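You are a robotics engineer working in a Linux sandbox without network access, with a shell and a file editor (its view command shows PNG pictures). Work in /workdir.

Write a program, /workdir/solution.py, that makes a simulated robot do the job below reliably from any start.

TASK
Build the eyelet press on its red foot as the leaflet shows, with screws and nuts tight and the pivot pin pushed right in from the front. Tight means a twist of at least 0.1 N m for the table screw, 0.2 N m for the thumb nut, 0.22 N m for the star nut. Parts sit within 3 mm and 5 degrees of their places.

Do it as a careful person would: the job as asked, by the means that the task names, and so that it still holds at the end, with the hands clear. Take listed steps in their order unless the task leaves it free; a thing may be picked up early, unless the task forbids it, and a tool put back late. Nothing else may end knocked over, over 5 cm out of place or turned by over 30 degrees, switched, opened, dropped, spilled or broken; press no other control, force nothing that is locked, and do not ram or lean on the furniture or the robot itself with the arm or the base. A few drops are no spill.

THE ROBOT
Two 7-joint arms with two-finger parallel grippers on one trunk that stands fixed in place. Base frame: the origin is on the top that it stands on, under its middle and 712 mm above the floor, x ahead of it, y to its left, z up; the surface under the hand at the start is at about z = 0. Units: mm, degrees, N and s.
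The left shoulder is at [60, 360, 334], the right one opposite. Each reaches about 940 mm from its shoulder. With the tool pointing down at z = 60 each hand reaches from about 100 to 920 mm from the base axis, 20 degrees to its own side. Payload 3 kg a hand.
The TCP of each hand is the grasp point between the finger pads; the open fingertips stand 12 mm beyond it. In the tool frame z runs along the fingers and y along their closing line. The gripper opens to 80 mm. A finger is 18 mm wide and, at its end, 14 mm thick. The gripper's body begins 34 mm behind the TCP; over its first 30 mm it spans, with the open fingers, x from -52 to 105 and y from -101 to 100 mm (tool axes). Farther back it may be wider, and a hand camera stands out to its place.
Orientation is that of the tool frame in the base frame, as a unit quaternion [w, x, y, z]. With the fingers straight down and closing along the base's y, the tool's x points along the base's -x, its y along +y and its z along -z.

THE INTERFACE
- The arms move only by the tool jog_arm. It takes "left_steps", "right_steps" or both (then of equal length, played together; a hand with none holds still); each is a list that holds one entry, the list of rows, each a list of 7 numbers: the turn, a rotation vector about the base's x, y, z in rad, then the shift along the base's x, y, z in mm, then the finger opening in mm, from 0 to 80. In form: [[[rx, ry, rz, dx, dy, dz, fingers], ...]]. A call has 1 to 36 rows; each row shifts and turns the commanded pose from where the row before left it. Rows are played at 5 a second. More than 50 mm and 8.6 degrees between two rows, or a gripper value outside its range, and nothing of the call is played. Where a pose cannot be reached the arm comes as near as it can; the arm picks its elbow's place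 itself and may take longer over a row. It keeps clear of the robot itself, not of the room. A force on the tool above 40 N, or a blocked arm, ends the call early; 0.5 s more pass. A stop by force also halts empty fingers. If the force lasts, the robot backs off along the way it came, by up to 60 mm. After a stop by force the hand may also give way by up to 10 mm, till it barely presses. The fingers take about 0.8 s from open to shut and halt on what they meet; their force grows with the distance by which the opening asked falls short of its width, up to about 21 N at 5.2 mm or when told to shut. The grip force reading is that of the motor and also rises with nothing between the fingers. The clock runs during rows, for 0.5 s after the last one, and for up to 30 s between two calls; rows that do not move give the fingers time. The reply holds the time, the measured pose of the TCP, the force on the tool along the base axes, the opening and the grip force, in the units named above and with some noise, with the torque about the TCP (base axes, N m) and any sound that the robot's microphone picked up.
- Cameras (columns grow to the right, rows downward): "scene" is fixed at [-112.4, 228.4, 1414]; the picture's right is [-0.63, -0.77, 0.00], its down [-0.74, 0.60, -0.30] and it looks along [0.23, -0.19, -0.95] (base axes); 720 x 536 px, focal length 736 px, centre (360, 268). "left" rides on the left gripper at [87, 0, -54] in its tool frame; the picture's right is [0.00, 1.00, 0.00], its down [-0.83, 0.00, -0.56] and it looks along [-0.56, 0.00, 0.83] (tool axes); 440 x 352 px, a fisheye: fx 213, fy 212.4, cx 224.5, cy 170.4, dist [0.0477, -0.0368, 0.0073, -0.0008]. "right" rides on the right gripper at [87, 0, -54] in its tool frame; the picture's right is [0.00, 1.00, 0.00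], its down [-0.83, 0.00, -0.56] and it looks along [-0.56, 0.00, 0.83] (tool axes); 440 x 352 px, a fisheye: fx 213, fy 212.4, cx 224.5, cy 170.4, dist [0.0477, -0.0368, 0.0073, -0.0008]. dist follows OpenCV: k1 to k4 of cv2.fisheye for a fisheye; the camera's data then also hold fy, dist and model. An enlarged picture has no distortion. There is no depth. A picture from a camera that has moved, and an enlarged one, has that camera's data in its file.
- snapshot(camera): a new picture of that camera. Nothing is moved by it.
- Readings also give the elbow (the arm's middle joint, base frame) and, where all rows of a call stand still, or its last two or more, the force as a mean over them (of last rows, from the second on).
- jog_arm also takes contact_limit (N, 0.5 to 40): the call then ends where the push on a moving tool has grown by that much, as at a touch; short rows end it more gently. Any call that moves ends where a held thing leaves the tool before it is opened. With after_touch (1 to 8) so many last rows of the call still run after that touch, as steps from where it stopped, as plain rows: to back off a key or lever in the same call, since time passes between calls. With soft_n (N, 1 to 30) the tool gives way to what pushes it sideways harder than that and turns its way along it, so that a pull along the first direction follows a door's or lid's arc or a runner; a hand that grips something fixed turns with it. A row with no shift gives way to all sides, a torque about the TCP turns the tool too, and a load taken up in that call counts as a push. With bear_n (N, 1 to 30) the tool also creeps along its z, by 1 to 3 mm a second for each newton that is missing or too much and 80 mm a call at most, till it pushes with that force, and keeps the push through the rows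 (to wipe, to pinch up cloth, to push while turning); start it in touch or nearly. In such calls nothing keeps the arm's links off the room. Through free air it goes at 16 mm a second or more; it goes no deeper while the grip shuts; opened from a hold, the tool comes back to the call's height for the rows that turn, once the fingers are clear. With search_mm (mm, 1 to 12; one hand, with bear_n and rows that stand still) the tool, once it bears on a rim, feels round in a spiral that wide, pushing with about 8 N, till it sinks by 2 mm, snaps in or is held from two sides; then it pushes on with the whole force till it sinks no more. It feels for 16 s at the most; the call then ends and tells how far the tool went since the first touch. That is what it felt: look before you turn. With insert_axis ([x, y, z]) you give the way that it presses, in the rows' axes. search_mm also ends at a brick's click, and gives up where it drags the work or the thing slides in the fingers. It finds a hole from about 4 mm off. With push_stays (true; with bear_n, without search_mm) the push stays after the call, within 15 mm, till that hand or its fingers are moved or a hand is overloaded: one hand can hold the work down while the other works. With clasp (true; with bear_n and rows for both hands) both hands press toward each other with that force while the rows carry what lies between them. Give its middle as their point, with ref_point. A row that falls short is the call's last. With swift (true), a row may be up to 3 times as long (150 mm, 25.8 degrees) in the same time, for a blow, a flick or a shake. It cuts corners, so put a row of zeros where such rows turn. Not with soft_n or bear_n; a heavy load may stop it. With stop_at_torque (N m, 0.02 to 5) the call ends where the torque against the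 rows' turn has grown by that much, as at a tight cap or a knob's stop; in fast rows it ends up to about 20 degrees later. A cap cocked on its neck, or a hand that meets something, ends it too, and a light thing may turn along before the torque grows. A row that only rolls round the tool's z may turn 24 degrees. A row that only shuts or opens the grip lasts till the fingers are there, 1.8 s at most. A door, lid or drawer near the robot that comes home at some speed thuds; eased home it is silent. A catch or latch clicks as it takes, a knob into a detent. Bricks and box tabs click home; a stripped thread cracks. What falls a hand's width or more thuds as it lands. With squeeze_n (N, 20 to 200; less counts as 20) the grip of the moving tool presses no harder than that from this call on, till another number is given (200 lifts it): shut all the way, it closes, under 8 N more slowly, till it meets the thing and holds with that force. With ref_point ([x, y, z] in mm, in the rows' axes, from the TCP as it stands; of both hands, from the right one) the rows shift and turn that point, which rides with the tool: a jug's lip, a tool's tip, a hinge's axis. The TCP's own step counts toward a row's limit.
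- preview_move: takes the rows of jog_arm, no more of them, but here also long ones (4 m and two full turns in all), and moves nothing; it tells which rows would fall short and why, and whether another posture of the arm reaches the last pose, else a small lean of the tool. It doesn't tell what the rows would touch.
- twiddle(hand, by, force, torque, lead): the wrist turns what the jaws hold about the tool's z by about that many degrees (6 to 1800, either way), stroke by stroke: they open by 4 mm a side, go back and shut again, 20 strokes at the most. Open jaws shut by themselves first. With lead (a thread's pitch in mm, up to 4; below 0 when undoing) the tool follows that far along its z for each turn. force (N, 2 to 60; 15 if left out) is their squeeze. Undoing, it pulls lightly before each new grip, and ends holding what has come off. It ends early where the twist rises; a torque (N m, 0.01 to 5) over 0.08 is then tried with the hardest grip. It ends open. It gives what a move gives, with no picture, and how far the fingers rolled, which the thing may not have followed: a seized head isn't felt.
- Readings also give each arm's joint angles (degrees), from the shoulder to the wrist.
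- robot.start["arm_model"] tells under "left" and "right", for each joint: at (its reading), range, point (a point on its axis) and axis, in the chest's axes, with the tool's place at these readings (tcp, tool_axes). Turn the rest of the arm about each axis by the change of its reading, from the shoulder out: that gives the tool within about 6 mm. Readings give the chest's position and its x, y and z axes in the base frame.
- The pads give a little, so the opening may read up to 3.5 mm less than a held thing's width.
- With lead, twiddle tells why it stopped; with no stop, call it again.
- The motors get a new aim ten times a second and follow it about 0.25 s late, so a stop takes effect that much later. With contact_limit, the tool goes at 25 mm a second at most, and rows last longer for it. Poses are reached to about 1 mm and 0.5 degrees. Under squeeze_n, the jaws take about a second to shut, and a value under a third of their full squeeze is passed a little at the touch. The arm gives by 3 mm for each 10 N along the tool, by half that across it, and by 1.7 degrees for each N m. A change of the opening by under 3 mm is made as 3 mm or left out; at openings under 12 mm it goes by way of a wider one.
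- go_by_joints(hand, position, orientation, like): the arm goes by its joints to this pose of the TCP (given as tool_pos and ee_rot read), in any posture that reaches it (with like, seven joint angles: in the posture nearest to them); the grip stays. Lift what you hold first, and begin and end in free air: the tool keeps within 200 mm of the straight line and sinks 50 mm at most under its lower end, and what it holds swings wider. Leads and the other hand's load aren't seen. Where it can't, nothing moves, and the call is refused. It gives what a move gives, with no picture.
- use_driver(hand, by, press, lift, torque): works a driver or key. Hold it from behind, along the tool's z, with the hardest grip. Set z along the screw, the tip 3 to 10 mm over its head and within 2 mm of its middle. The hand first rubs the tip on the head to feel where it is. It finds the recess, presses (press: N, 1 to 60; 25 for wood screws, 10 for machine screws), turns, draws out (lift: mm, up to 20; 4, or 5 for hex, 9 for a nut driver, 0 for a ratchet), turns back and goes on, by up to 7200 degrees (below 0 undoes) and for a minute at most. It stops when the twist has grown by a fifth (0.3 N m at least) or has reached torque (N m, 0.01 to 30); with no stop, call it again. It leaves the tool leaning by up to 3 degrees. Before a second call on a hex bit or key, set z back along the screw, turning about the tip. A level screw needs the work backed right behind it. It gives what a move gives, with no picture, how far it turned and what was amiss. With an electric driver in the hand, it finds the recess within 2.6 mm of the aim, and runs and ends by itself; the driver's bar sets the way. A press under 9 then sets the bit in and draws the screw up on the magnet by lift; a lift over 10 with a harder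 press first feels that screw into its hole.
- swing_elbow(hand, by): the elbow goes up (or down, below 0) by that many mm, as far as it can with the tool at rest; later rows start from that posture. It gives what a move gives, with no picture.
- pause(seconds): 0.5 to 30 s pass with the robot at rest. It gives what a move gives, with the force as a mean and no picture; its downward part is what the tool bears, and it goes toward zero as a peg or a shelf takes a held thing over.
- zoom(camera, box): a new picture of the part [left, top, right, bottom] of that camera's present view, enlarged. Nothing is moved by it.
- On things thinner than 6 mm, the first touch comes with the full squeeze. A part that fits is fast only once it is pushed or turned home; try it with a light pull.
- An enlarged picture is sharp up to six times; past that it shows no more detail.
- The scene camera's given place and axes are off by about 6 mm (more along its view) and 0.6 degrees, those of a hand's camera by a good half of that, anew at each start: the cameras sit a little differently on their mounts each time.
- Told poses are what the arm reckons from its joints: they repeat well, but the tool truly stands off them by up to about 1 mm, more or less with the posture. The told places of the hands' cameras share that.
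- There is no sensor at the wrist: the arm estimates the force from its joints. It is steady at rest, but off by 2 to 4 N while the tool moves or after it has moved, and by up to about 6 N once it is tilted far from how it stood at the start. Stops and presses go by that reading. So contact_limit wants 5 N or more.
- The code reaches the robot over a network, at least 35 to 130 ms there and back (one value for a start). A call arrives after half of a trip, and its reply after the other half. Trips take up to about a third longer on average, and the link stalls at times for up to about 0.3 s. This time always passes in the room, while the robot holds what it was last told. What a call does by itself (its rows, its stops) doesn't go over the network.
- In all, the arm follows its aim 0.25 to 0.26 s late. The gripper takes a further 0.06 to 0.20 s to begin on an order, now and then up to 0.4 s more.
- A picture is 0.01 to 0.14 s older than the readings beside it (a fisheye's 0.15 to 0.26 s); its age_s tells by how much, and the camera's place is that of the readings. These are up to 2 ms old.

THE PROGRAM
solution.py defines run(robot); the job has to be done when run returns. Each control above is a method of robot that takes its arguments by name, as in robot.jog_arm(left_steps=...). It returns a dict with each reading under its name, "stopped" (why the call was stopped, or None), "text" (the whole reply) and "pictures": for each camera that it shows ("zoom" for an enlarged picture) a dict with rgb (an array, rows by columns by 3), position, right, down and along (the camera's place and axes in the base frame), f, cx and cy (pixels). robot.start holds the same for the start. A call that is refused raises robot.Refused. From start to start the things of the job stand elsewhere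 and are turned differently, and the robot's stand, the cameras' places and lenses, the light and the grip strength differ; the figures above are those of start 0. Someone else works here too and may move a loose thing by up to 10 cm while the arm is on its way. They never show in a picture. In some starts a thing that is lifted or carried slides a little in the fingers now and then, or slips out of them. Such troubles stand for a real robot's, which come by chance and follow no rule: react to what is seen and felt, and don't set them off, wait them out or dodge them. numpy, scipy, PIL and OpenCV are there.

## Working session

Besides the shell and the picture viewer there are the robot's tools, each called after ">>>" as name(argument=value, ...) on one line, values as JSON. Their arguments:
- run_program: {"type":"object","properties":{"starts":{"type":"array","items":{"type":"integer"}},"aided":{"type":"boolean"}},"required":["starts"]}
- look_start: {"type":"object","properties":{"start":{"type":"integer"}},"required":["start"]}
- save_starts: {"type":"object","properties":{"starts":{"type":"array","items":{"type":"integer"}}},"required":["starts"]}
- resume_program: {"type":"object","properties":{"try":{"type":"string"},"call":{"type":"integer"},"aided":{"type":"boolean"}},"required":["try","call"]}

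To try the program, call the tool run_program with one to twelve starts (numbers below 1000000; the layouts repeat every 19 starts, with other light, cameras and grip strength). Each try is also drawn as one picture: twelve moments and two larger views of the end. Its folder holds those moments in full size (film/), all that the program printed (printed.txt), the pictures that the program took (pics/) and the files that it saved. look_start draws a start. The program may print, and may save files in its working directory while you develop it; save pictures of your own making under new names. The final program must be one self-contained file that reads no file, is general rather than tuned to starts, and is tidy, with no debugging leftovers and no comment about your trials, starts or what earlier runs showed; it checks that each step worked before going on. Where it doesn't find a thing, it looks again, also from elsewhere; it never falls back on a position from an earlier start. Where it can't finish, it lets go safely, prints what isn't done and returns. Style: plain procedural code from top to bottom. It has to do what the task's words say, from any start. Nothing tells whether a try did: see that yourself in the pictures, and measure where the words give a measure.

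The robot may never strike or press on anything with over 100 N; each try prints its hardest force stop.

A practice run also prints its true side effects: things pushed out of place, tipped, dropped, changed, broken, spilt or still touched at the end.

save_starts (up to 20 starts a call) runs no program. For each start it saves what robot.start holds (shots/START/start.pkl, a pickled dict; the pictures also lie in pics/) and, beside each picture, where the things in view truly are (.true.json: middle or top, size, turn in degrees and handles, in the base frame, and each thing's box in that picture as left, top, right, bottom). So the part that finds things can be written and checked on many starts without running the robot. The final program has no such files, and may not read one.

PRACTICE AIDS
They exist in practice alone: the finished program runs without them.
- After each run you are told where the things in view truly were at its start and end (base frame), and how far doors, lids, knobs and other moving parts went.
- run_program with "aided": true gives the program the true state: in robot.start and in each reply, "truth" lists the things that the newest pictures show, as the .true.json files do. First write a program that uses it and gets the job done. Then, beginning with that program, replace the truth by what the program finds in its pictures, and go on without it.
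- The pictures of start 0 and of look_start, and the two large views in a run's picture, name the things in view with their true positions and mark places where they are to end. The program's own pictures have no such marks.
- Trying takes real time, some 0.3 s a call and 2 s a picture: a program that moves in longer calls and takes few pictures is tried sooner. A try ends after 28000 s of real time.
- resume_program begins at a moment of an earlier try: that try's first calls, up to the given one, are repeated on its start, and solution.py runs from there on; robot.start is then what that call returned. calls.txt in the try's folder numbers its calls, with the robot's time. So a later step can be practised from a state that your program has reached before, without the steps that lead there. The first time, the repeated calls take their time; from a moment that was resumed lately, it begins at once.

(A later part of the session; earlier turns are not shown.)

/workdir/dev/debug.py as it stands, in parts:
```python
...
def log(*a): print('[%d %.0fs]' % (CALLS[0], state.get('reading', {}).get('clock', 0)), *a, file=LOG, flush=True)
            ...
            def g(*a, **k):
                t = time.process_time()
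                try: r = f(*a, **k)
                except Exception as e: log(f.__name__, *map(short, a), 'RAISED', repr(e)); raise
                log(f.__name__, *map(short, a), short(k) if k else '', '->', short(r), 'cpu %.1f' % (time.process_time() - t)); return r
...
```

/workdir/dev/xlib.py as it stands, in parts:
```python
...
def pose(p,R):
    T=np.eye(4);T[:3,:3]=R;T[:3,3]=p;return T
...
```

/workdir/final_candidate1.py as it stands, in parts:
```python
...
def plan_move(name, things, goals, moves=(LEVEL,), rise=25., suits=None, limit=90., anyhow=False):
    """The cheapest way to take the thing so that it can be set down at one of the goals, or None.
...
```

>>> run_program(starts=[115,116,117,118,119,120,121])

```text
start 115: the program ran to its end; ended at 3008 s after 2175 calls; force stops 1, the hardest at 40 N; side effects: none; picture: runs/065_start115/film.png
truly, at the start (base frame, mm): press table middle [183.0, 279.0, 4.0], turned 168.0 degrees; eyelet anvil middle [299.0, -261.0, 25.0], turned -23.0 degrees; edge guide middle [135.0, 164.0, 9.0], turned 122.0 degrees; spacer tube middle [544.0, 240.0, 30.0], turned -148.0 degrees; press arm middle [370.0, 187.0, 39.0], turned -69.0 degrees; clamp collar middle [262.0, 365.0, 4.0], turned 90.0 degrees; return spring middle [281.0, 176.0, 13.0], turned -3.0 degrees; press ram middle [396.0, -317.0, 52.0], turned -90.0 degrees; press lever middle [522.0, -330.0, 11.0], turned -156.0 degrees; pivot pin middle [300.0, -315.0, 20.0], turned -90.0 degrees; table screw middle [396.0, -172.0, 19.0], turned -90.0 degrees; table screw middle [396.0, -215.0, 19.0], turned -90.0 degrees; thumb nut middle [156.0, -116.0, 8.0], turned -33.0 degrees; star nut middle [218.0, -268.0, 8.0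], turned -53.0 degrees; desk fan vanes middle [414.0, 443.0, 265.0], turned to 0.0 degrees (shut 0.0, open 180.0); leaflet middle [541.0, -19.0, 133.0], turned -92.0 degrees
truly, at the end (base frame, mm): press table middle [334.0, 65.0, 24.0], turned -90.0 degrees; eyelet anvil middle [334.0, 65.0, 25.0], turned 37.0 degrees; edge guide middle [371.0, 127.0, 31.0], turned -87.0 degrees; spacer tube middle [544.0, 240.0, 30.0], turned -148.0 degrees; press arm middle [370.0, 187.0, 39.0], turned -69.0 degrees; clamp collar middle [262.0, 365.0, 4.0], turned 90.0 degrees; return spring middle [281.0, 176.0, 13.0], turned -3.0 degrees; press ram middle [396.0, -317.0, 52.0], turned -90.0 degrees; press lever middle [522.0, -330.0, 11.0], turned -156.0 degrees; pivot pin middle [300.0, -315.0, 20.0], turned -90.0 degrees; table screw middle [334.0, 93.0, 21.0], turned 85.0 degrees; table screw middle [334.0, 37.0, 21.0], turned 57.0 degrees; thumb nut middle [156.0, -116.0, 8.0], turned -33.0 degrees; star nut middle [218.0, -268.0, 8.0], turned -53.0 degrees; desk fan vanes middle [414.0, 443.0, 265.0], turned to 0.0 degrees (shut 0.0, open 180.0)
truly, parts that move: desk fan vanes turns from 0 (shut) to 180 (open) degrees: 0 at the start, 0 to 0 on the way, 0 at the end; desk fan speed dial turns from 0 (shut) to 120 (open) degrees: 0 at the start, 0 to 0 on the way, 0 at the end
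screw2: the hand met something while lining up
screw1: no way to take the driver
guide: the right hand was stopped: stopped in row 16 (right hand): the held thing left the tool; the commanded pose is now the measured one
guide: the right arm was stopped on its way
guide: no way to take the guide
guide: the guide is not where it was
guide: no way to take the guide
guide: no way to take the guide
guide: no way to take the guide
guide: no way to take the guide
guide: no way to take the guide
not done: mount guide
not done: mount thumb
not done: run down thumb
not done: mount tube
not done: clear ground arm
not done: mount arm
not done: mount spring
not done: mount collar
not done: mount ram
not done: mount star
not done: run down star
not done: mount lever
not done: mount pin
END [10, 11, 12, 13, 14, 15, 16, 17, 18, 19, 20, 21, 22]

start 116: the program ran to its end; ended at 2379 s after 1401 calls; force stops 0; side effects: none; picture: runs/065_start116/film.png
truly, at the start (base frame, mm): press table middle [32.0, 171.0, 4.0], turned 75.0 degrees; eyelet anvil middle [236.0, -392.0, 17.0], turned 49.0 degrees; edge guide middle [279.0, 117.0, 9.0], turned 91.0 degrees; spacer tube middle [246.0, 242.0, 30.0], turned 84.0 degrees; press arm middle [362.0, 179.0, 39.0], turned 1.0 degrees; clamp collar middle [202.0, 181.0, 4.0], turned -177.0 degrees; return spring middle [176.0, 242.0, 13.0], turned -123.0 degrees; press ram middle [395.0, -369.0, 52.0], turned -90.0 degrees; press lever middle [366.0, -469.0, 11.0], turned 35.0 degrees; pivot pin middle [299.0, -366.0, 20.0], turned -90.0 degrees; table screw middle [395.0, -224.0, 19.0], turned -90.0 degrees; table screw middle [395.0, -267.0, 19.0], turned -90.0 degrees; thumb nut middle [195.0, -198.0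, 8.0], turned -66.0 degrees; star nut middle [100.0, -214.0, 8.0], turned 10.0 degrees; desk fan vanes middle [414.0, 393.0, 265.0], turned to 0.0 degrees (shut 0.0, open 180.0); leaflet middle [535.0, -109.0, 133.0], turned -89.0 degrees
truly, at the end (base frame, mm): press table middle [334.0, 15.0, 24.0], turned -90.0 degrees; eyelet anvil middle [334.0, 15.0, 25.0], turned -11.0 degrees; edge guide middle [334.0, -44.0, 29.0], turned -90.0 degrees; spacer tube middle [334.0, -102.0, 50.0], turned 90.0 degrees; press arm middle [335.0, -44.0, 119.0], turned -91.0 degrees; clamp collar middle [333.0, -103.0, 106.0], turned -106.0 degrees; return spring middle [336.0, 15.0, 115.0], turned 13.0 degrees; press ram middle [336.0, 14.0, 94.0], turned -151.0 degrees; press lever middle [337.0, 24.0, 145.0], turned -91.0 degrees; pivot pin middle [334.0, -35.0, 145.0], turned -91.0 degrees; table screw middle [334.0, 43.0, 21.0], turned 41.0 degrees; table screw middle [334.0, -13.0, 21.0], turned -54.0 degrees; thumb nut middle [334.0, -48.0, 38.0], turned 170.0 degrees; star nut middle [334.0, -102.0, 118.0], turned -26.0 degrees; desk fan vanes middle [416.0, 392.0, 265.0], turned to -0.0 degrees (shut 0.0, open 180.0)
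truly, parts that move: desk fan vanes turns from 0 (shut) to 180 (open) degrees: 0 at the start, 0 to 0 on the way, -0 at the end; desk fan speed dial turns from 0 (shut) to 120 (open) degrees: 0 at the start, 0 to 0 on the way, 0 at the end
thumb nut: tightened with 0.51 N m
star nut: tightened with 0.55 N m
END []

start 117: the program ran to its end; ended at 1046 s after 1027 calls; force stops 0; side effects: none; picture: runs/065_start117/film.png
truly, at the start (base frame, mm): press table middle [217.0, 315.0, 4.0], turned 147.0 degrees; eyelet anvil middle [327.0, -356.0, 25.0], turned 76.0 degrees; edge guide middle [293.0, 124.0, 9.0], turned 8.0 degrees; spacer tube middle [304.0, 203.0, 30.0], turned 13.0 degrees; press arm middle [416.0, 160.0, 39.0], turned -96.0 degrees; clamp collar middle [352.0, 128.0, 4.0], turned -33.0 degrees; return spring middle [167.0, 211.0, 13.0], turned -138.0 degrees; press ram middle [413.0, -400.0, 52.0], turned -81.0 degrees; press lever middle [422.0, -111.0, 11.0], turned -101.0 degrees; pivot pin middle [317.0, -413.0, 20.0], turned -81.0 degrees; table screw middle [389.0, -257.0, 19.0], turned -81.0 degrees; table screw middle [396.0, -299.0, 19.0], turned -81.0 degrees; thumb nut middle [160.0, -224.0, 8.0], turned -70.0 degrees; star nut middle [170.0, -287.0, 8.0], turned -115.0 degrees; desk fan plug middle [685.0, 180.0, 160.0], turned -90.0 degrees; desk fan vanes middle [414.0, 393.0, 265.0], turned to 0.0 degrees (shut 0.0, open 180.0)
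truly, at the end (base frame, mm): 
truly, parts that move: desk fan vanes turns from 0 (shut) to 180 (open) degrees: 0 at the start, 0 to 0 on the way, 0 at the end; desk fan speed dial turns from 0 (shut) to 120 (open) degrees: 0 at the start, 0 to 0 on the way, 0 at the end
table: the right arm was stopped on its way
table: no way to take the table
table: no way to take the table
table: no way to take the table
table: no way to take the table
table: no way to take the table
table: no way to take the table
table: no way to take the table
table: no way to take the table
not done: mount table
not done: mount screw1
not done: mount screw2
not done: run down screw2
not done: run down screw1
not done: drive screw1
not done: drive screw2
not done: put back driver
not done: mount anvil
not done: mount guide
not done: mount thumb
not done: run down thumb
not done: mount tube
not done: clear ground arm
not done: mount arm
not done: mount spring
not done: mount collar
not done: mount ram
not done: mount star
not done: run down star
not done: mount lever
not done: mount pin
END [1, 2, 3, 4, 5, 6, 7, 8, 9, 10, 11, 12, 13, 14, 15, 16, 17, 18, 19, 20, 21, 22]

start 118: the program ran to its end; ended at 2618 s after 1531 calls; force stops 0; side effects: none; picture: runs/065_start118/film.png
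truly, at the start (base frame, mm): press table middle [275.0, 195.0, 4.0], turned -60.0 degrees; eyelet anvil middle [207.0, -313.0, 17.0], turned 180.0 degrees; edge guide middle [178.0, 242.0, 9.0], turned 80.0 degrees; spacer tube middle [84.0, 202.0, 30.0], turned -122.0 degrees; press arm middle [409.0, 183.0, 39.0], turned -88.0 degrees; clamp collar middle [232.0, 330.0, 4.0], turned 92.0 degrees; return spring middle [265.0, 425.0, 13.0], turned -92.0 degrees; press ram middle [389.0, -269.0, 52.0], turned -89.0 degrees; press lever middle [403.0, -412.0, 11.0], turned 173.0 degrees; pivot pin middle [292.0, -268.0, 20.0], turned -89.0 degrees; table screw middle [387.0, -124.0, 19.0], turned -89.0 degrees; table screw middle [387.0, -167.0, 19.0], turned -89.0 degrees; thumb nut middle [166.0, -115.0, 8.0], turned -59.0 degrees; star nut middle [161.0, -180.0, 8.0], turned -79.0 degrees; desk fan vanes middle [414.0, 444.0, 265.0], turned to 0.0 degrees (shut 0.0, open 180.0); leaflet middle [573.0, -43.0, 133.0], turned -88.0 degrees
truly, at the end (base frame, mm): press table middle [334.0, 64.0, 24.0], turned -89.0 degrees; eyelet anvil middle [334.0, 65.0, 25.0], turned 180.0 degrees; edge guide middle [333.0, 6.0, 29.0], turned -90.0 degrees; spacer tube middle [334.0, -52.0, 50.0], turned 1.0 degrees; press arm middle [334.0, 6.0, 119.0], turned -91.0 degrees; clamp collar middle [334.0, -52.0, 106.0], turned 59.0 degrees; return spring middle [335.0, 65.0, 115.0], turned 13.0 degrees; press ram middle [335.0, 64.0, 94.0], turned 173.0 degrees; press lever middle [336.0, 73.0, 145.0], turned -91.0 degrees; pivot pin middle [334.0, 15.0, 145.0], turned -91.0 degrees; table screw middle [334.0, 93.0, 21.0], turned 91.0 degrees; table screw middle [334.0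, 37.0, 21.0], turned 126.0 degrees; thumb nut middle [334.0, 2.0, 38.0], turned -151.0 degrees; star nut middle [334.0, -52.0, 118.0], turned -81.0 degrees; desk fan vanes middle [414.0, 444.0, 265.0], turned to 0.0 degrees (shut 0.0, open 180.0)
truly, parts that move: desk fan vanes turns from 0 (shut) to 180 (open) degrees: 0 at the start, 0 to 0 on the way, 0 at the end; desk fan speed dial turns from 0 (shut) to 120 (open) degrees: 0 at the start, 0 to 0 on the way, 0 at the end
thumb nut: tightened with 0.41 N m
spring: the left hand was stopped: stopped in row 26 (left hand): the arm was blocked (arm near the robot's body); the commanded pose is now the measured one
star nut: tightened with 0.55 N m
END []

start 119: the program ran to its end; ended at 2932 s after 2129 calls; force stops 0; side effects: none; picture: runs/065_start119/film.png
truly, at the start (base frame, mm): press table middle [133.0, 80.0, 4.0], turned -38.0 degrees; eyelet anvil middle [163.0, -253.0, 17.0], turned 130.0 degrees; edge guide middle [264.0, 71.0, 9.0], turned -4.0 degrees; spacer tube middle [360.0, 115.0, 30.0], turned -166.0 degrees; press arm middle [281.0, 250.0, 39.0], turned -88.0 degrees; clamp collar middle [160.0, 268.0, 4.0], turned -99.0 degrees; return spring middle [217.0, 253.0, 13.0], turned 66.0 degrees; press ram middle [408.0, -413.0, 52.0], turned -93.0 degrees; press lever middle [406.0, -141.0, 11.0], turned 92.0 degrees; pivot pin middle [312.0, -405.0, 20.0], turned -93.0 degrees; table screw middle [416.0, -269.0, 19.0], turned -93.0 degrees; table screw middle [414.0, -312.0, 19.0], turned -93.0 degrees; thumb nut middle [228.0, -227.0, 8.0], turned 34.0 degrees; star nut middle [224.0, -362.0, 8.0], turned -82.0 degrees; desk fan plug middle [685.0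, 130.0, 160.0], turned -90.0 degrees; desk fan vanes middle [414.0, 344.0, 265.0], turned to 0.0 degrees (shut 0.0, open 180.0)
truly, at the end (base frame, mm): press table middle [336.0, -34.0, 24.0], turned 92.0 degrees; eyelet anvil middle [163.0, -253.0, 17.0], turned 130.0 degrees; edge guide middle [264.0, 71.0, 9.0], turned -4.0 degrees; spacer tube middle [360.0, 115.0, 30.0], turned -166.0 degrees; press arm middle [281.0, 250.0, 39.0], turned -88.0 degrees; clamp collar middle [160.0, 268.0, 4.0], turned -99.0 degrees; return spring middle [217.0, 253.0, 13.0], turned 66.0 degrees; press ram middle [408.0, -413.0, 52.0], turned -93.0 degrees; press lever middle [121.0, 141.0, 11.0], turned 0.0 degrees; pivot pin middle [312.0, -405.0, 20.0], turned -93.0 degrees; table screw middle [334.0, -7.0, 27.0], turned 75.0 degrees; table screw middle [336.0, -78.0, 28.0], turned 160.0 degrees; thumb nut middle [228.0, -227.0, 8.0], turned 34.0 degrees; star nut middle [224.0, -362.0, 8.0], turned -82.0 degrees; desk fan vanes middle [414.0, 344.0, 265.0], turned to 0.0 degrees (shut 0.0, open 180.0)
truly, parts that move: desk fan vanes turns from 0 (shut) to 180 (open) degrees: 0 at the start, 0 to 0 on the way, 0 at the end; desk fan speed dial turns from 0 (shut) to 120 (open) degrees: 0 at the start, 0 to 0 on the way, 0 at the end
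table: the right hand was stopped: stopped in row 5 (right hand): the held thing left the tool; the commanded pose is now the measured one
screw1: the left hand was stopped: stopped in row 3 (left hand): the held thing left the tool; the commanded pose is now the measured one
screw2: the left arm was stopped on its way
screw2: the screw2 is not where it was
screw2: no way to take the screw2
screw2: the screw2 is not where it was
screw2: the screw2 is not where it was
screw2: the screw2 is not where it was
screw2: the right hand was stopped: stopped in row 15 (right hand): the held thing left the tool; the commanded pose is now the measured one
screw2: the screw2 is not in its seat
screw2: the screw2 is not where it was
not done: mount screw2
not done: run down screw2
not done: run down screw1
not done: drive screw1
not done: drive screw2
not done: put back driver
not done: mount anvil
not done: mount guide
not done: mount thumb
not done: run down thumb
not done: mount tube
not done: clear ground arm
not done: mount arm
not done: mount spring
not done: mount collar
not done: mount ram
not done: mount star
not done: run down star
not done: mount lever
not done: mount pin
END [3, 4, 5, 6, 7, 8, 9, 10, 11, 12, 13, 14, 15, 16, 17, 18, 19, 20, 21, 22]

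start 120: the program ran to its end; ended at 2418 s after 1501 calls; force stops 0; side effects: none; picture: runs/065_start120/film.png
truly, at the start (base frame, mm): press table middle [309.0, 84.0, 4.0], turned 77.0 degrees; eyelet anvil middle [410.0, -15.0, 17.0], turned -176.0 degrees; edge guide middle [198.0, 146.0, 9.0], turned 161.0 degrees; spacer tube middle [202.0, 237.0, 30.0], turned 58.0 degrees; press arm middle [407.0, 96.0, 39.0], turned -89.0 degrees; clamp collar middle [261.0, 303.0, 4.0], turned -40.0 degrees; return spring middle [101.0, 88.0, 13.0], turned 22.0 degrees; press ram middle [400.0, -409.0, 52.0], turned -98.0 degrees; press lever middle [362.0, -308.0, 20.0], turned -98.0 degrees; pivot pin middle [306.0, -393.0, 20.0], turned -98.0 degrees; table screw middle [421.0, -266.0, 19.0], turned -98.0 degrees; table screw middle [415.0, -308.0, 19.0], turned -98.0 degrees; thumb nut middle [209.0, -236.0, 8.0], turned -127.0 degrees; star nut middle [105.0, -210.0, 8.0], turned -113.0 degrees; desk fan plug middle [685.0, 130.0, 160.0], turned -90.0 degrees; leaflet middle [579.0, -125.0, 133.0], turned -93.0 degrees
truly, at the end (base frame, mm): press table middle [334.0, -35.0, 24.0], turned 90.0 degrees; eyelet anvil middle [334.0, -35.0, 25.0], turned 154.0 degrees; edge guide middle [335.0, -94.0, 29.0], turned -90.0 degrees; spacer tube middle [334.0, -152.0, 50.0], turned 89.0 degrees; press arm middle [334.0, -94.0, 119.0], turned -90.0 degrees; clamp collar middle [333.0, -152.0, 106.0], turned 21.0 degrees; return spring middle [335.0, -35.0, 115.0], turned 51.0 degrees; press ram middle [335.0, -35.0, 94.0], turned -1.0 degrees; press lever middle [335.0, -27.0, 145.0], turned -90.0 degrees; pivot pin middle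 [334.0, -86.0, 145.0], turned -90.0 degrees; table screw middle [334.0, -7.0, 21.0], turned 177.0 degrees; table screw middle [334.0, -63.0, 21.0], turned 84.0 degrees; thumb nut middle [334.0, -98.0, 38.0], turned 83.0 degrees; star nut middle [334.0, -152.0, 118.0], turned -117.0 degrees; desk fan vanes middle [414.0, 344.0, 265.0], turned to 0.0 degrees (shut 0.0, open 180.0)
truly, parts that move: desk fan vanes turns from 0 (shut) to 180 (open) degrees: 0 at the start, 0 to 0 on the way, 0 at the end; desk fan speed dial turns from 0 (shut) to 120 (open) degrees: 0 at the start, 0 to 0 on the way, 0 at the end
thumb nut: tightened with 0.31 N m
star nut: tightened with 0.55 N m
END []

start 121: the program ran to its end; ended at 2183 s after 1716 calls; force stops 0; side effects: none; picture: runs/065_start121/film.png
truly, at the start (base frame, mm): press table middle [306.0, 123.0, 4.0], turned -97.0 degrees; eyelet anvil middle [437.0, -103.0, 17.0], turned 62.0 degrees; edge guide middle [462.0, 155.0, 9.0], turned -172.0 degrees; spacer tube middle [151.0, 104.0, 30.0], turned 9.0 degrees; press arm middle [385.0, 107.0, 39.0], turned 101.0 degrees; clamp collar middle [217.0, 121.0, 4.0], turned -144.0 degrees; return spring middle [185.0, 238.0, 13.0], turned 52.0 degrees; press ram middle [422.0, -403.0, 52.0], turned -85.0 degrees; press lever middle [454.0, -466.0, 11.0], turned 8.0 degrees; pivot pin middle [326.0, -409.0, 20.0], turned -85.0 degrees; table screw middle [409.0, -259.0, 19.0], turned -85.0 degrees; table screw middle [413.0, -301.0, 19.0], turned -85.0 degrees; thumb nut middle [109.0, -228.0, 8.0], turned -93.0 degrees; star nut middle [218.0, -350.0, 8.0], turned -94.0 degrees; desk fan vanes middle [414.0, 344.0, 265.0],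 turned to 0.0 degrees (shut 0.0, open 180.0); desk fan plug middle [685.0, 130.0, 160.0], turned -90.0 degrees
truly, at the end (base frame, mm): press table middle [334.0, -35.0, 24.0], turned 90.0 degrees; eyelet anvil middle [334.0, -35.0, 25.0], turned 2.0 degrees; edge guide middle [335.0, -95.0, 29.0], turned -90.0 degrees; spacer tube middle [151.0, 104.0, 30.0], turned 9.0 degrees; press arm middle [441.0, 19.0, 39.0], turned 90.0 degrees; clamp collar middle [217.0, 121.0, 4.0], turned -144.0 degrees; return spring middle [185.0, 238.0, 13.0], turned 52.0 degrees; press ram middle [422.0, -403.0, 52.0], turned -85.0 degrees; press lever middle [454.0, -466.0, 11.0], turned 8.0 degrees; pivot pin middle [326.0, -409.0, 20.0], turned -85.0 degrees; table screw middle [334.0, -7.0, 21.0], turned 141.0 degrees; table screw middle [334.0, -63.0, 21.0], turned 75.0 degrees; thumb nut middle [221.0, 42.0, 8.0], turned 103.0 degrees; star nut middle [218.0, -350.0, 8.0], turned -94.0 degrees; desk fan vanes middle [414.0, 344.0, 265.0], turned to 0.0 degrees (shut 0.0, open 180.0)
truly, parts that move: desk fan vanes turns from 0 (shut) to 180 (open) degrees: 0 at the start, 0 to 0 on the way, 0 at the end; desk fan speed dial turns from 0 (shut) to 120 (open) degrees: 0 at the start, 0 to 0 on the way, 0 at the end
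table: the left hand was stopped: stopped in row 11 (left hand): the held thing left the tool; the commanded pose is now the measured one
table: the table is not where it was
screw2: the screw2 did not go home
screw2: the screw2 did not go home
screw2: the screw2 did not go home
screw2: the screw2 did not go home
screw1: the fingers met something at the screw1
guide: the left hand was stopped: stopped in row 5 (left hand): the held thing left the tool; the commanded pose is now the measured one
thumb: the robot finds no way for the left arm
thumb: the thumb cannot be put in as it is held
thumb: the robot finds no way for the left arm
thumb: the thumb cannot be put in as it is held
thumb: the robot finds no way for the left arm
thumb: the thumb cannot be put in as it is held
thumb: the robot finds no way for the left arm
thumb: the thumb cannot be put in as it is held
thumb: the robot finds no way for the left arm
not done: mount thumb
not done: run down thumb
not done: mount tube
not done: clear ground arm
not done: mount arm
not done: mount spring
not done: mount collar
not done: mount ram
not done: mount star
not done: run down star
not done: mount lever
not done: mount pin
END [11, 12, 13, 14, 15, 16, 17, 18, 19, 20, 21, 22]
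```

```bash
cd /workdir; cat > g.sh <<'P'
#!/bin/bash
# usage: g.sh RUN_startN fromcall tocall [width]  (compact log)
awk -v a=$2 -v b=$3 '{c=substr($1,2)+0} c>=a&&c<=b' /workdir/runs/$1/log.txt | sed -E 's/\[\[0 \([^]]*\)\]( \[[^]]*\])*\]/<goals>/; s/ +/ /g; s/\[ /[/g; s/ cpu [0-9]\.[0-9]$//; s/; the commanded pose.*//; s/the force on the tool changed by as much as was asked/contact/; s/<function [^>]*>//g; s/-0\.0?([] )])/0\1/g; s/ 0\.0?([] )])/ 0\1/g; s/<dict> //; s/\[\(0.0 0 0.0 \| 0 0.0 0\)\] //' | grep -vE "fit [a-z0-9]+ \[[0-9]+, [0-9]+, [0-9]+, [0-9]+|plan_move.*-> None|MARK trouble|refresh" | cut -c1-${4:-180}
P
chmod +x g.sh; ./g.sh 065_start117 133 400; cat tmp/sh.py tmp/fits.py
```

```text
[137 100s] fit foot [83] d [0.15 -0.99 -4. ] [-0.09 -0.05 0.51] score 0.66 sight 0.21
[137 100s] fit foot [84] d [0.17 -4.15 -4.04] [-0.25 -0.37 0.46] score 0.70 sight 0.46
[137 100s] fit foot [85] d [0.47 -0.01 -2.28] [0.02 -0.1 0.36] score 0.62 sight 0.18
[137 100s] fit foot [86] d [2.15 -1.3 -2.53] [0.34 -0.39 0.38] score 0.66 sight 0.49
[137 100s] fit foot [87] d [0.07 2.65 -3.46] [0.33 0.21 -1.52] score 0.79 sight 0.40
[137 100s] fit foot [88] d [-1.8 0.7 -3.33] [0.42 0.42 0.49] score 0.71 sight 0.37
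[137 100s] fit foot [89] d [-0.17 -0.2 -3.54] [-0.16 0.08 -1.55] score 0.54 sight 0.16
[137 100s] fit foot [90] d [-2.08 -1.67 -3.94] [-0.32 0.34 0.51] score 0.67 sight 0.57
[137 100s] fit foot [8] d [1.89 -1.18 -6.77] [-0.12 0.12 -0.21] score 0.61 sight 1.00
[137 100s] found collar (350.8 127.1 0.8 | -0.1 0 0) 0.75 0.32 0.26 0.17
[137 100s] found thumb (158.9 -224.1 1.4 | 0 0 0.0) 0.73 0.24 0.19 0.18
[137 100s] found star (351.0 126.3 -4.4 | 24.4 0 0) 0.70 0.69 0.68 0.26
[137 100s] found tube (303.7 202.8 0 | 12.7 0 0.0) 0.68 0.34 0.26 0.21
[137 100s] found table (217.0 314.6 -0.5 | 147.1 0 0) 0.64 0.37 0.34 0.31
[137 100s] found lever (409.6 -169.4 13.7 | -101.5 -1.9 0.8) 0.64 0.41 0.39 0.35
[137 100s] found guide (292.6 122.9 1.1 | 7.5 0 0) 0.61 0.34 0.33 0.32
[137 100s] found tray (348.2 -337.3 1.9 | -80.8 0 0.0) 0.61
[137 100s] found driver (181.0 -64.9 12.1 | -113.0 3.2 0) 0.60 0.20 0.17 0.10
[137 100s] found arm (422.2 217.5 0.6 | -96.5 0 0) 0.57 0.28 0.24 0.13
[137 100s] found anvil (327.5 -357.0 4.3 | 0 0.0 0) 0.50 0.27 0.21 0.08
[137 100s] found spring (167.1 211.0 0.2 | 0 0 0) 0.50 0.32 0.16 0.15
[137 100s] MARK take_stock parts
[137 100s] plan_move table <goals> 25.00  36 -> <right tilt -15 cost 11 22 wait 30 at (217.0 314.6 15.7 | 147.1 -15.0 0) top [217. 237. 157.]>
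[143 138s] fit table [91] d [-0.54 0.29 -0.01] [0 0 0.15] score 0.57 sight 1.00
[145 145s] fit table [92] d [-0.44 0.11 0.02] [0. 0 -0.2] score 0.69 sight 1.00
[149 151s] fit table [93] hold d [-0.29 0.21 -0.02] [-0.04 -0.06 0.03] score 0.65 sight 0.79
[151 160s] take table <right tilt -15 cost 11 22 wait 30 at (217.0 314.6 15.7 | 147.1 -15.0 0) top [217. 237. 157.]> -> None
[151 160s] MARK held table
[152 164s] > go_by_joints heard: thud / stopped (right hand): the held thing left the tool
[152 164s] bring right <goals> 25.00 RAISED Blocked('the right arm was stopped on its way')
[152 164s] TROUBLE mount table the right arm was stopped on its way
[238 200s] MARK search table
[238 200s] found table (200.1 53.8 0.1 | 16.5 0 0) 0.77 0.42 0.33 0.30 0.27 0.27 0.27 0.25 0.21 0.14
[248 222s] found table (200.5 54.1 0.3 | 16.6 0 0) 0.66
[248 222s] EXAMINE table [200.13 53.75 4.06] views 164 166 0.58 (200.5 54.0 0.1 | 16.6 0 0) 0.57 (200.5 54.0 0.1 | 16.6 0 0)
[248 222s] RESULT table ('(200.5 54.0 0 | 16.6 0 0.0)', array([200.46, 54.02, 4. ]))
[248 222s] make_room table <goals> 55 .any_plan_for at 0x7f4596712480> -> False cpu 34.0
[248 222s] make_room table <goals> 100 .any_plan_for at 0x7f4596711f80> -> False cpu 33.2
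[248 222s] TROUBLE mount table no way to take the table
[336 285s] MARK search driver
[336 285s] found driver (179.6 -74.1 12.1 | -108.8 4.2 0) 0.52 0.20 0.09 0.06 0.00 0.00 0.00 0.00 0.00 0.00
[347 315s] found driver (180.5 -73.8 12.5 | -109.0 3.9 0.1) 0.66
[347 315s] EXAMINE driver [185.37 -71.66 17.28] views 242 244 0.60 (180.4 -73.8 12.1 | -109.1 4.2 0) 0.60 (180.5 -73.8 12.3 | -109.0 3.9 0.1)
[347 315s] RESULT driver ('(180.4 -73.8 12.1 | -109.1 4.2 0)', array([186.2 , -71.34, 17.36]))
[347 315s] MARK search table
[347 315s] found table (199.9 54.0 0.5 | 16.5 0 0) 0.66 0.50 0.34 0.29 0.29 0.28 0.27 0.23 0.19 0.13
[361 344s] found table (200.4 54.0 0.6 | 16.6 0 0) 0.66
[361 344s] EXAMINE table [199.91 54. 4.52] views 245 247 0.60 (200.4 53.9 0.5 | 16.6 0 0) 0.55 (200.3 54.1 1.0 | 16.6 0.3 1.1)
[361 344s] RESULT table ('(200.4 53.9 0 | 16.6 0 0.0)', array([200.42, 53.94, 4. ]))
[361 344s] make_room table <goals> 55 .any_plan_for at 0x7f459674a660> -> False cpu 29.7
[361 344s] make_room table <goals> 100 .any_plan_for at 0x7f459674a3e0> -> False cpu 30.5
[361 344s] TROUBLE mount table no way to take the table
exec(open('dev/offl.py').read())
r=glob.glob(f'runs/{sys.argv[1]}*')[0][5:];d=dumpof(r);restore(d)
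ns=[n for a in sys.argv[2:] for n in (range(int(a.split('-')[0]),int(a.split('-')[1])+1) if '-' in a else [int(a)])]
sheet([overlay(vw(d['views'][n]),[],1) for n in ns],cols=int(os.environ.get('C',6)),size=int(os.environ.get('S',280)))
exec(open('dev/offl.py').read())
ims=[]
for a in sys.argv[1:]:
    if '_' in a: d=dumpof(glob.glob(f'runs/{a}*')[0][5:]);restore(d);continue
    n=int(a);v=vw(d['views'][n]);F=[f for f in d['fits'] if n in f[1]]
    last={f[0]:f for f in F}
    ims.append(overlay(v,[(f[0],f[3]) for f in last.values()],2,F[-1][4]) if F else overlay(v,[],2))
sheet(ims,cols=min(int(os.environ.get('C',4)),len(ims)),size=int(os.environ.get('S',330)))
```

```bash
cd /workdir && grep -n "TROUBLE" runs/065_start115/log.txt | cut -c1-110;  grep -n "TROUBLE" runs/065_start119/log.txt | cut -c1-110; grep -n "TROUBLE" runs/065_start121/log.txt | cut -c1-110; grep -i "leant" runs/065*/log.txt | cut -c1-250
```

```text
95:[266 365s] TROUBLE run_down screw2 the hand met something while lining up
247:[570 760s] TROUBLE drive screw1 no way to take the driver
340:[916 1266s] TROUBLE mount guide the right hand was stopped: stopped in row 16 (right hand): the held thing
368:[1034 1408s] TROUBLE mount guide the right arm was stopped on its way
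402:[1137 1500s] TROUBLE mount guide no way to take the guide
441:[1352 1843s] TROUBLE mount guide the guide is not where it was
490:[1550 2105s] TROUBLE mount guide no way to take the guide
524:[1654 2224s] TROUBLE mount guide no way to take the guide
564:[1778 2384s] TROUBLE mount guide no way to take the guide
615:[1971 2670s] TROUBLE mount guide no way to take the guide
676:[2173 2974s] TROUBLE mount guide no way to take the guide
45:[146 142s] TROUBLE mount table the right hand was stopped: stopped in row 5 (right hand): the held thing le
87:[301 309s] TROUBLE mount screw1 the left hand was stopped: stopped in row 3 (left hand): the held thing lef
143:[478 512s] TROUBLE mount screw2 the left arm was stopped on its way
191:[667 753s] TROUBLE mount screw2 the screw2 is not where it was
309:[843 981s] TROUBLE mount screw2 no way to take the screw2
358:[1033 1278s] TROUBLE mount screw2 the screw2 is not where it was
406:[1220 1532s] TROUBLE mount screw2 the screw2 is not where it was
458:[1418 1831s] TROUBLE mount screw2 the screw2 is not where it was
521:[1622 2121s] TROUBLE mount screw2 the right hand was stopped: stopped in row 15 (right hand): the held thi
633:[1931 2646s] TROUBLE mount screw2 the screw2 is not in its seat
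678:[2124 2924s] TROUBLE mount screw2 the screw2 is not where it was
64:[171 199s] TROUBLE mount table the left hand was stopped: stopped in row 11 (left hand): the held thing lef
87:[279 283s] TROUBLE mount table the table is not where it was
168:[502 551s] TROUBLE mount screw2 the screw2 did not go home
191:[540 620s] TROUBLE mount screw2 the screw2 did not go home
247:[703 790s] TROUBLE mount screw2 the screw2 did not go home
276:[750 868s] TROUBLE mount screw2 the screw2 did not go home
365:[1012 1216s] TROUBLE run_down screw1 the fingers met something at the screw1
498:[1446 1816s] TROUBLE mount guide the left hand was stopped: stopped in row 5 (left hand): the held thing l
550:[1633 2101s] TROUBLE mount thumb the robot finds no way for the left arm
552:[1633 2101s] TROUBLE mount thumb the thumb cannot be put in as it is held
566:[1637 2111s] TROUBLE mount thumb the robot finds no way for the left arm
568:[1637 2111s] TROUBLE mount thumb the thumb cannot be put in as it is held
586:[1640 2118s] TROUBLE mount thumb the robot finds no way for the left arm
588:[1640 2118s] TROUBLE mount thumb the thumb cannot be put in as it is held
604:[1644 2130s] TROUBLE mount thumb the robot finds no way for the left arm
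606:[1644 2130s] TROUBLE mount thumb the thumb cannot be put in as it is held
620:[1648 2141s] TROUBLE mount thumb the robot finds no way for the left arm
runs/065_start116/log.txt:[162 183s]   > jog_arm the left forearm leant on something, up to 8 N
runs/065_start116/log.txt:[163 185s]   > go_by_joints the left forearm leant on something, up to 19 N
```

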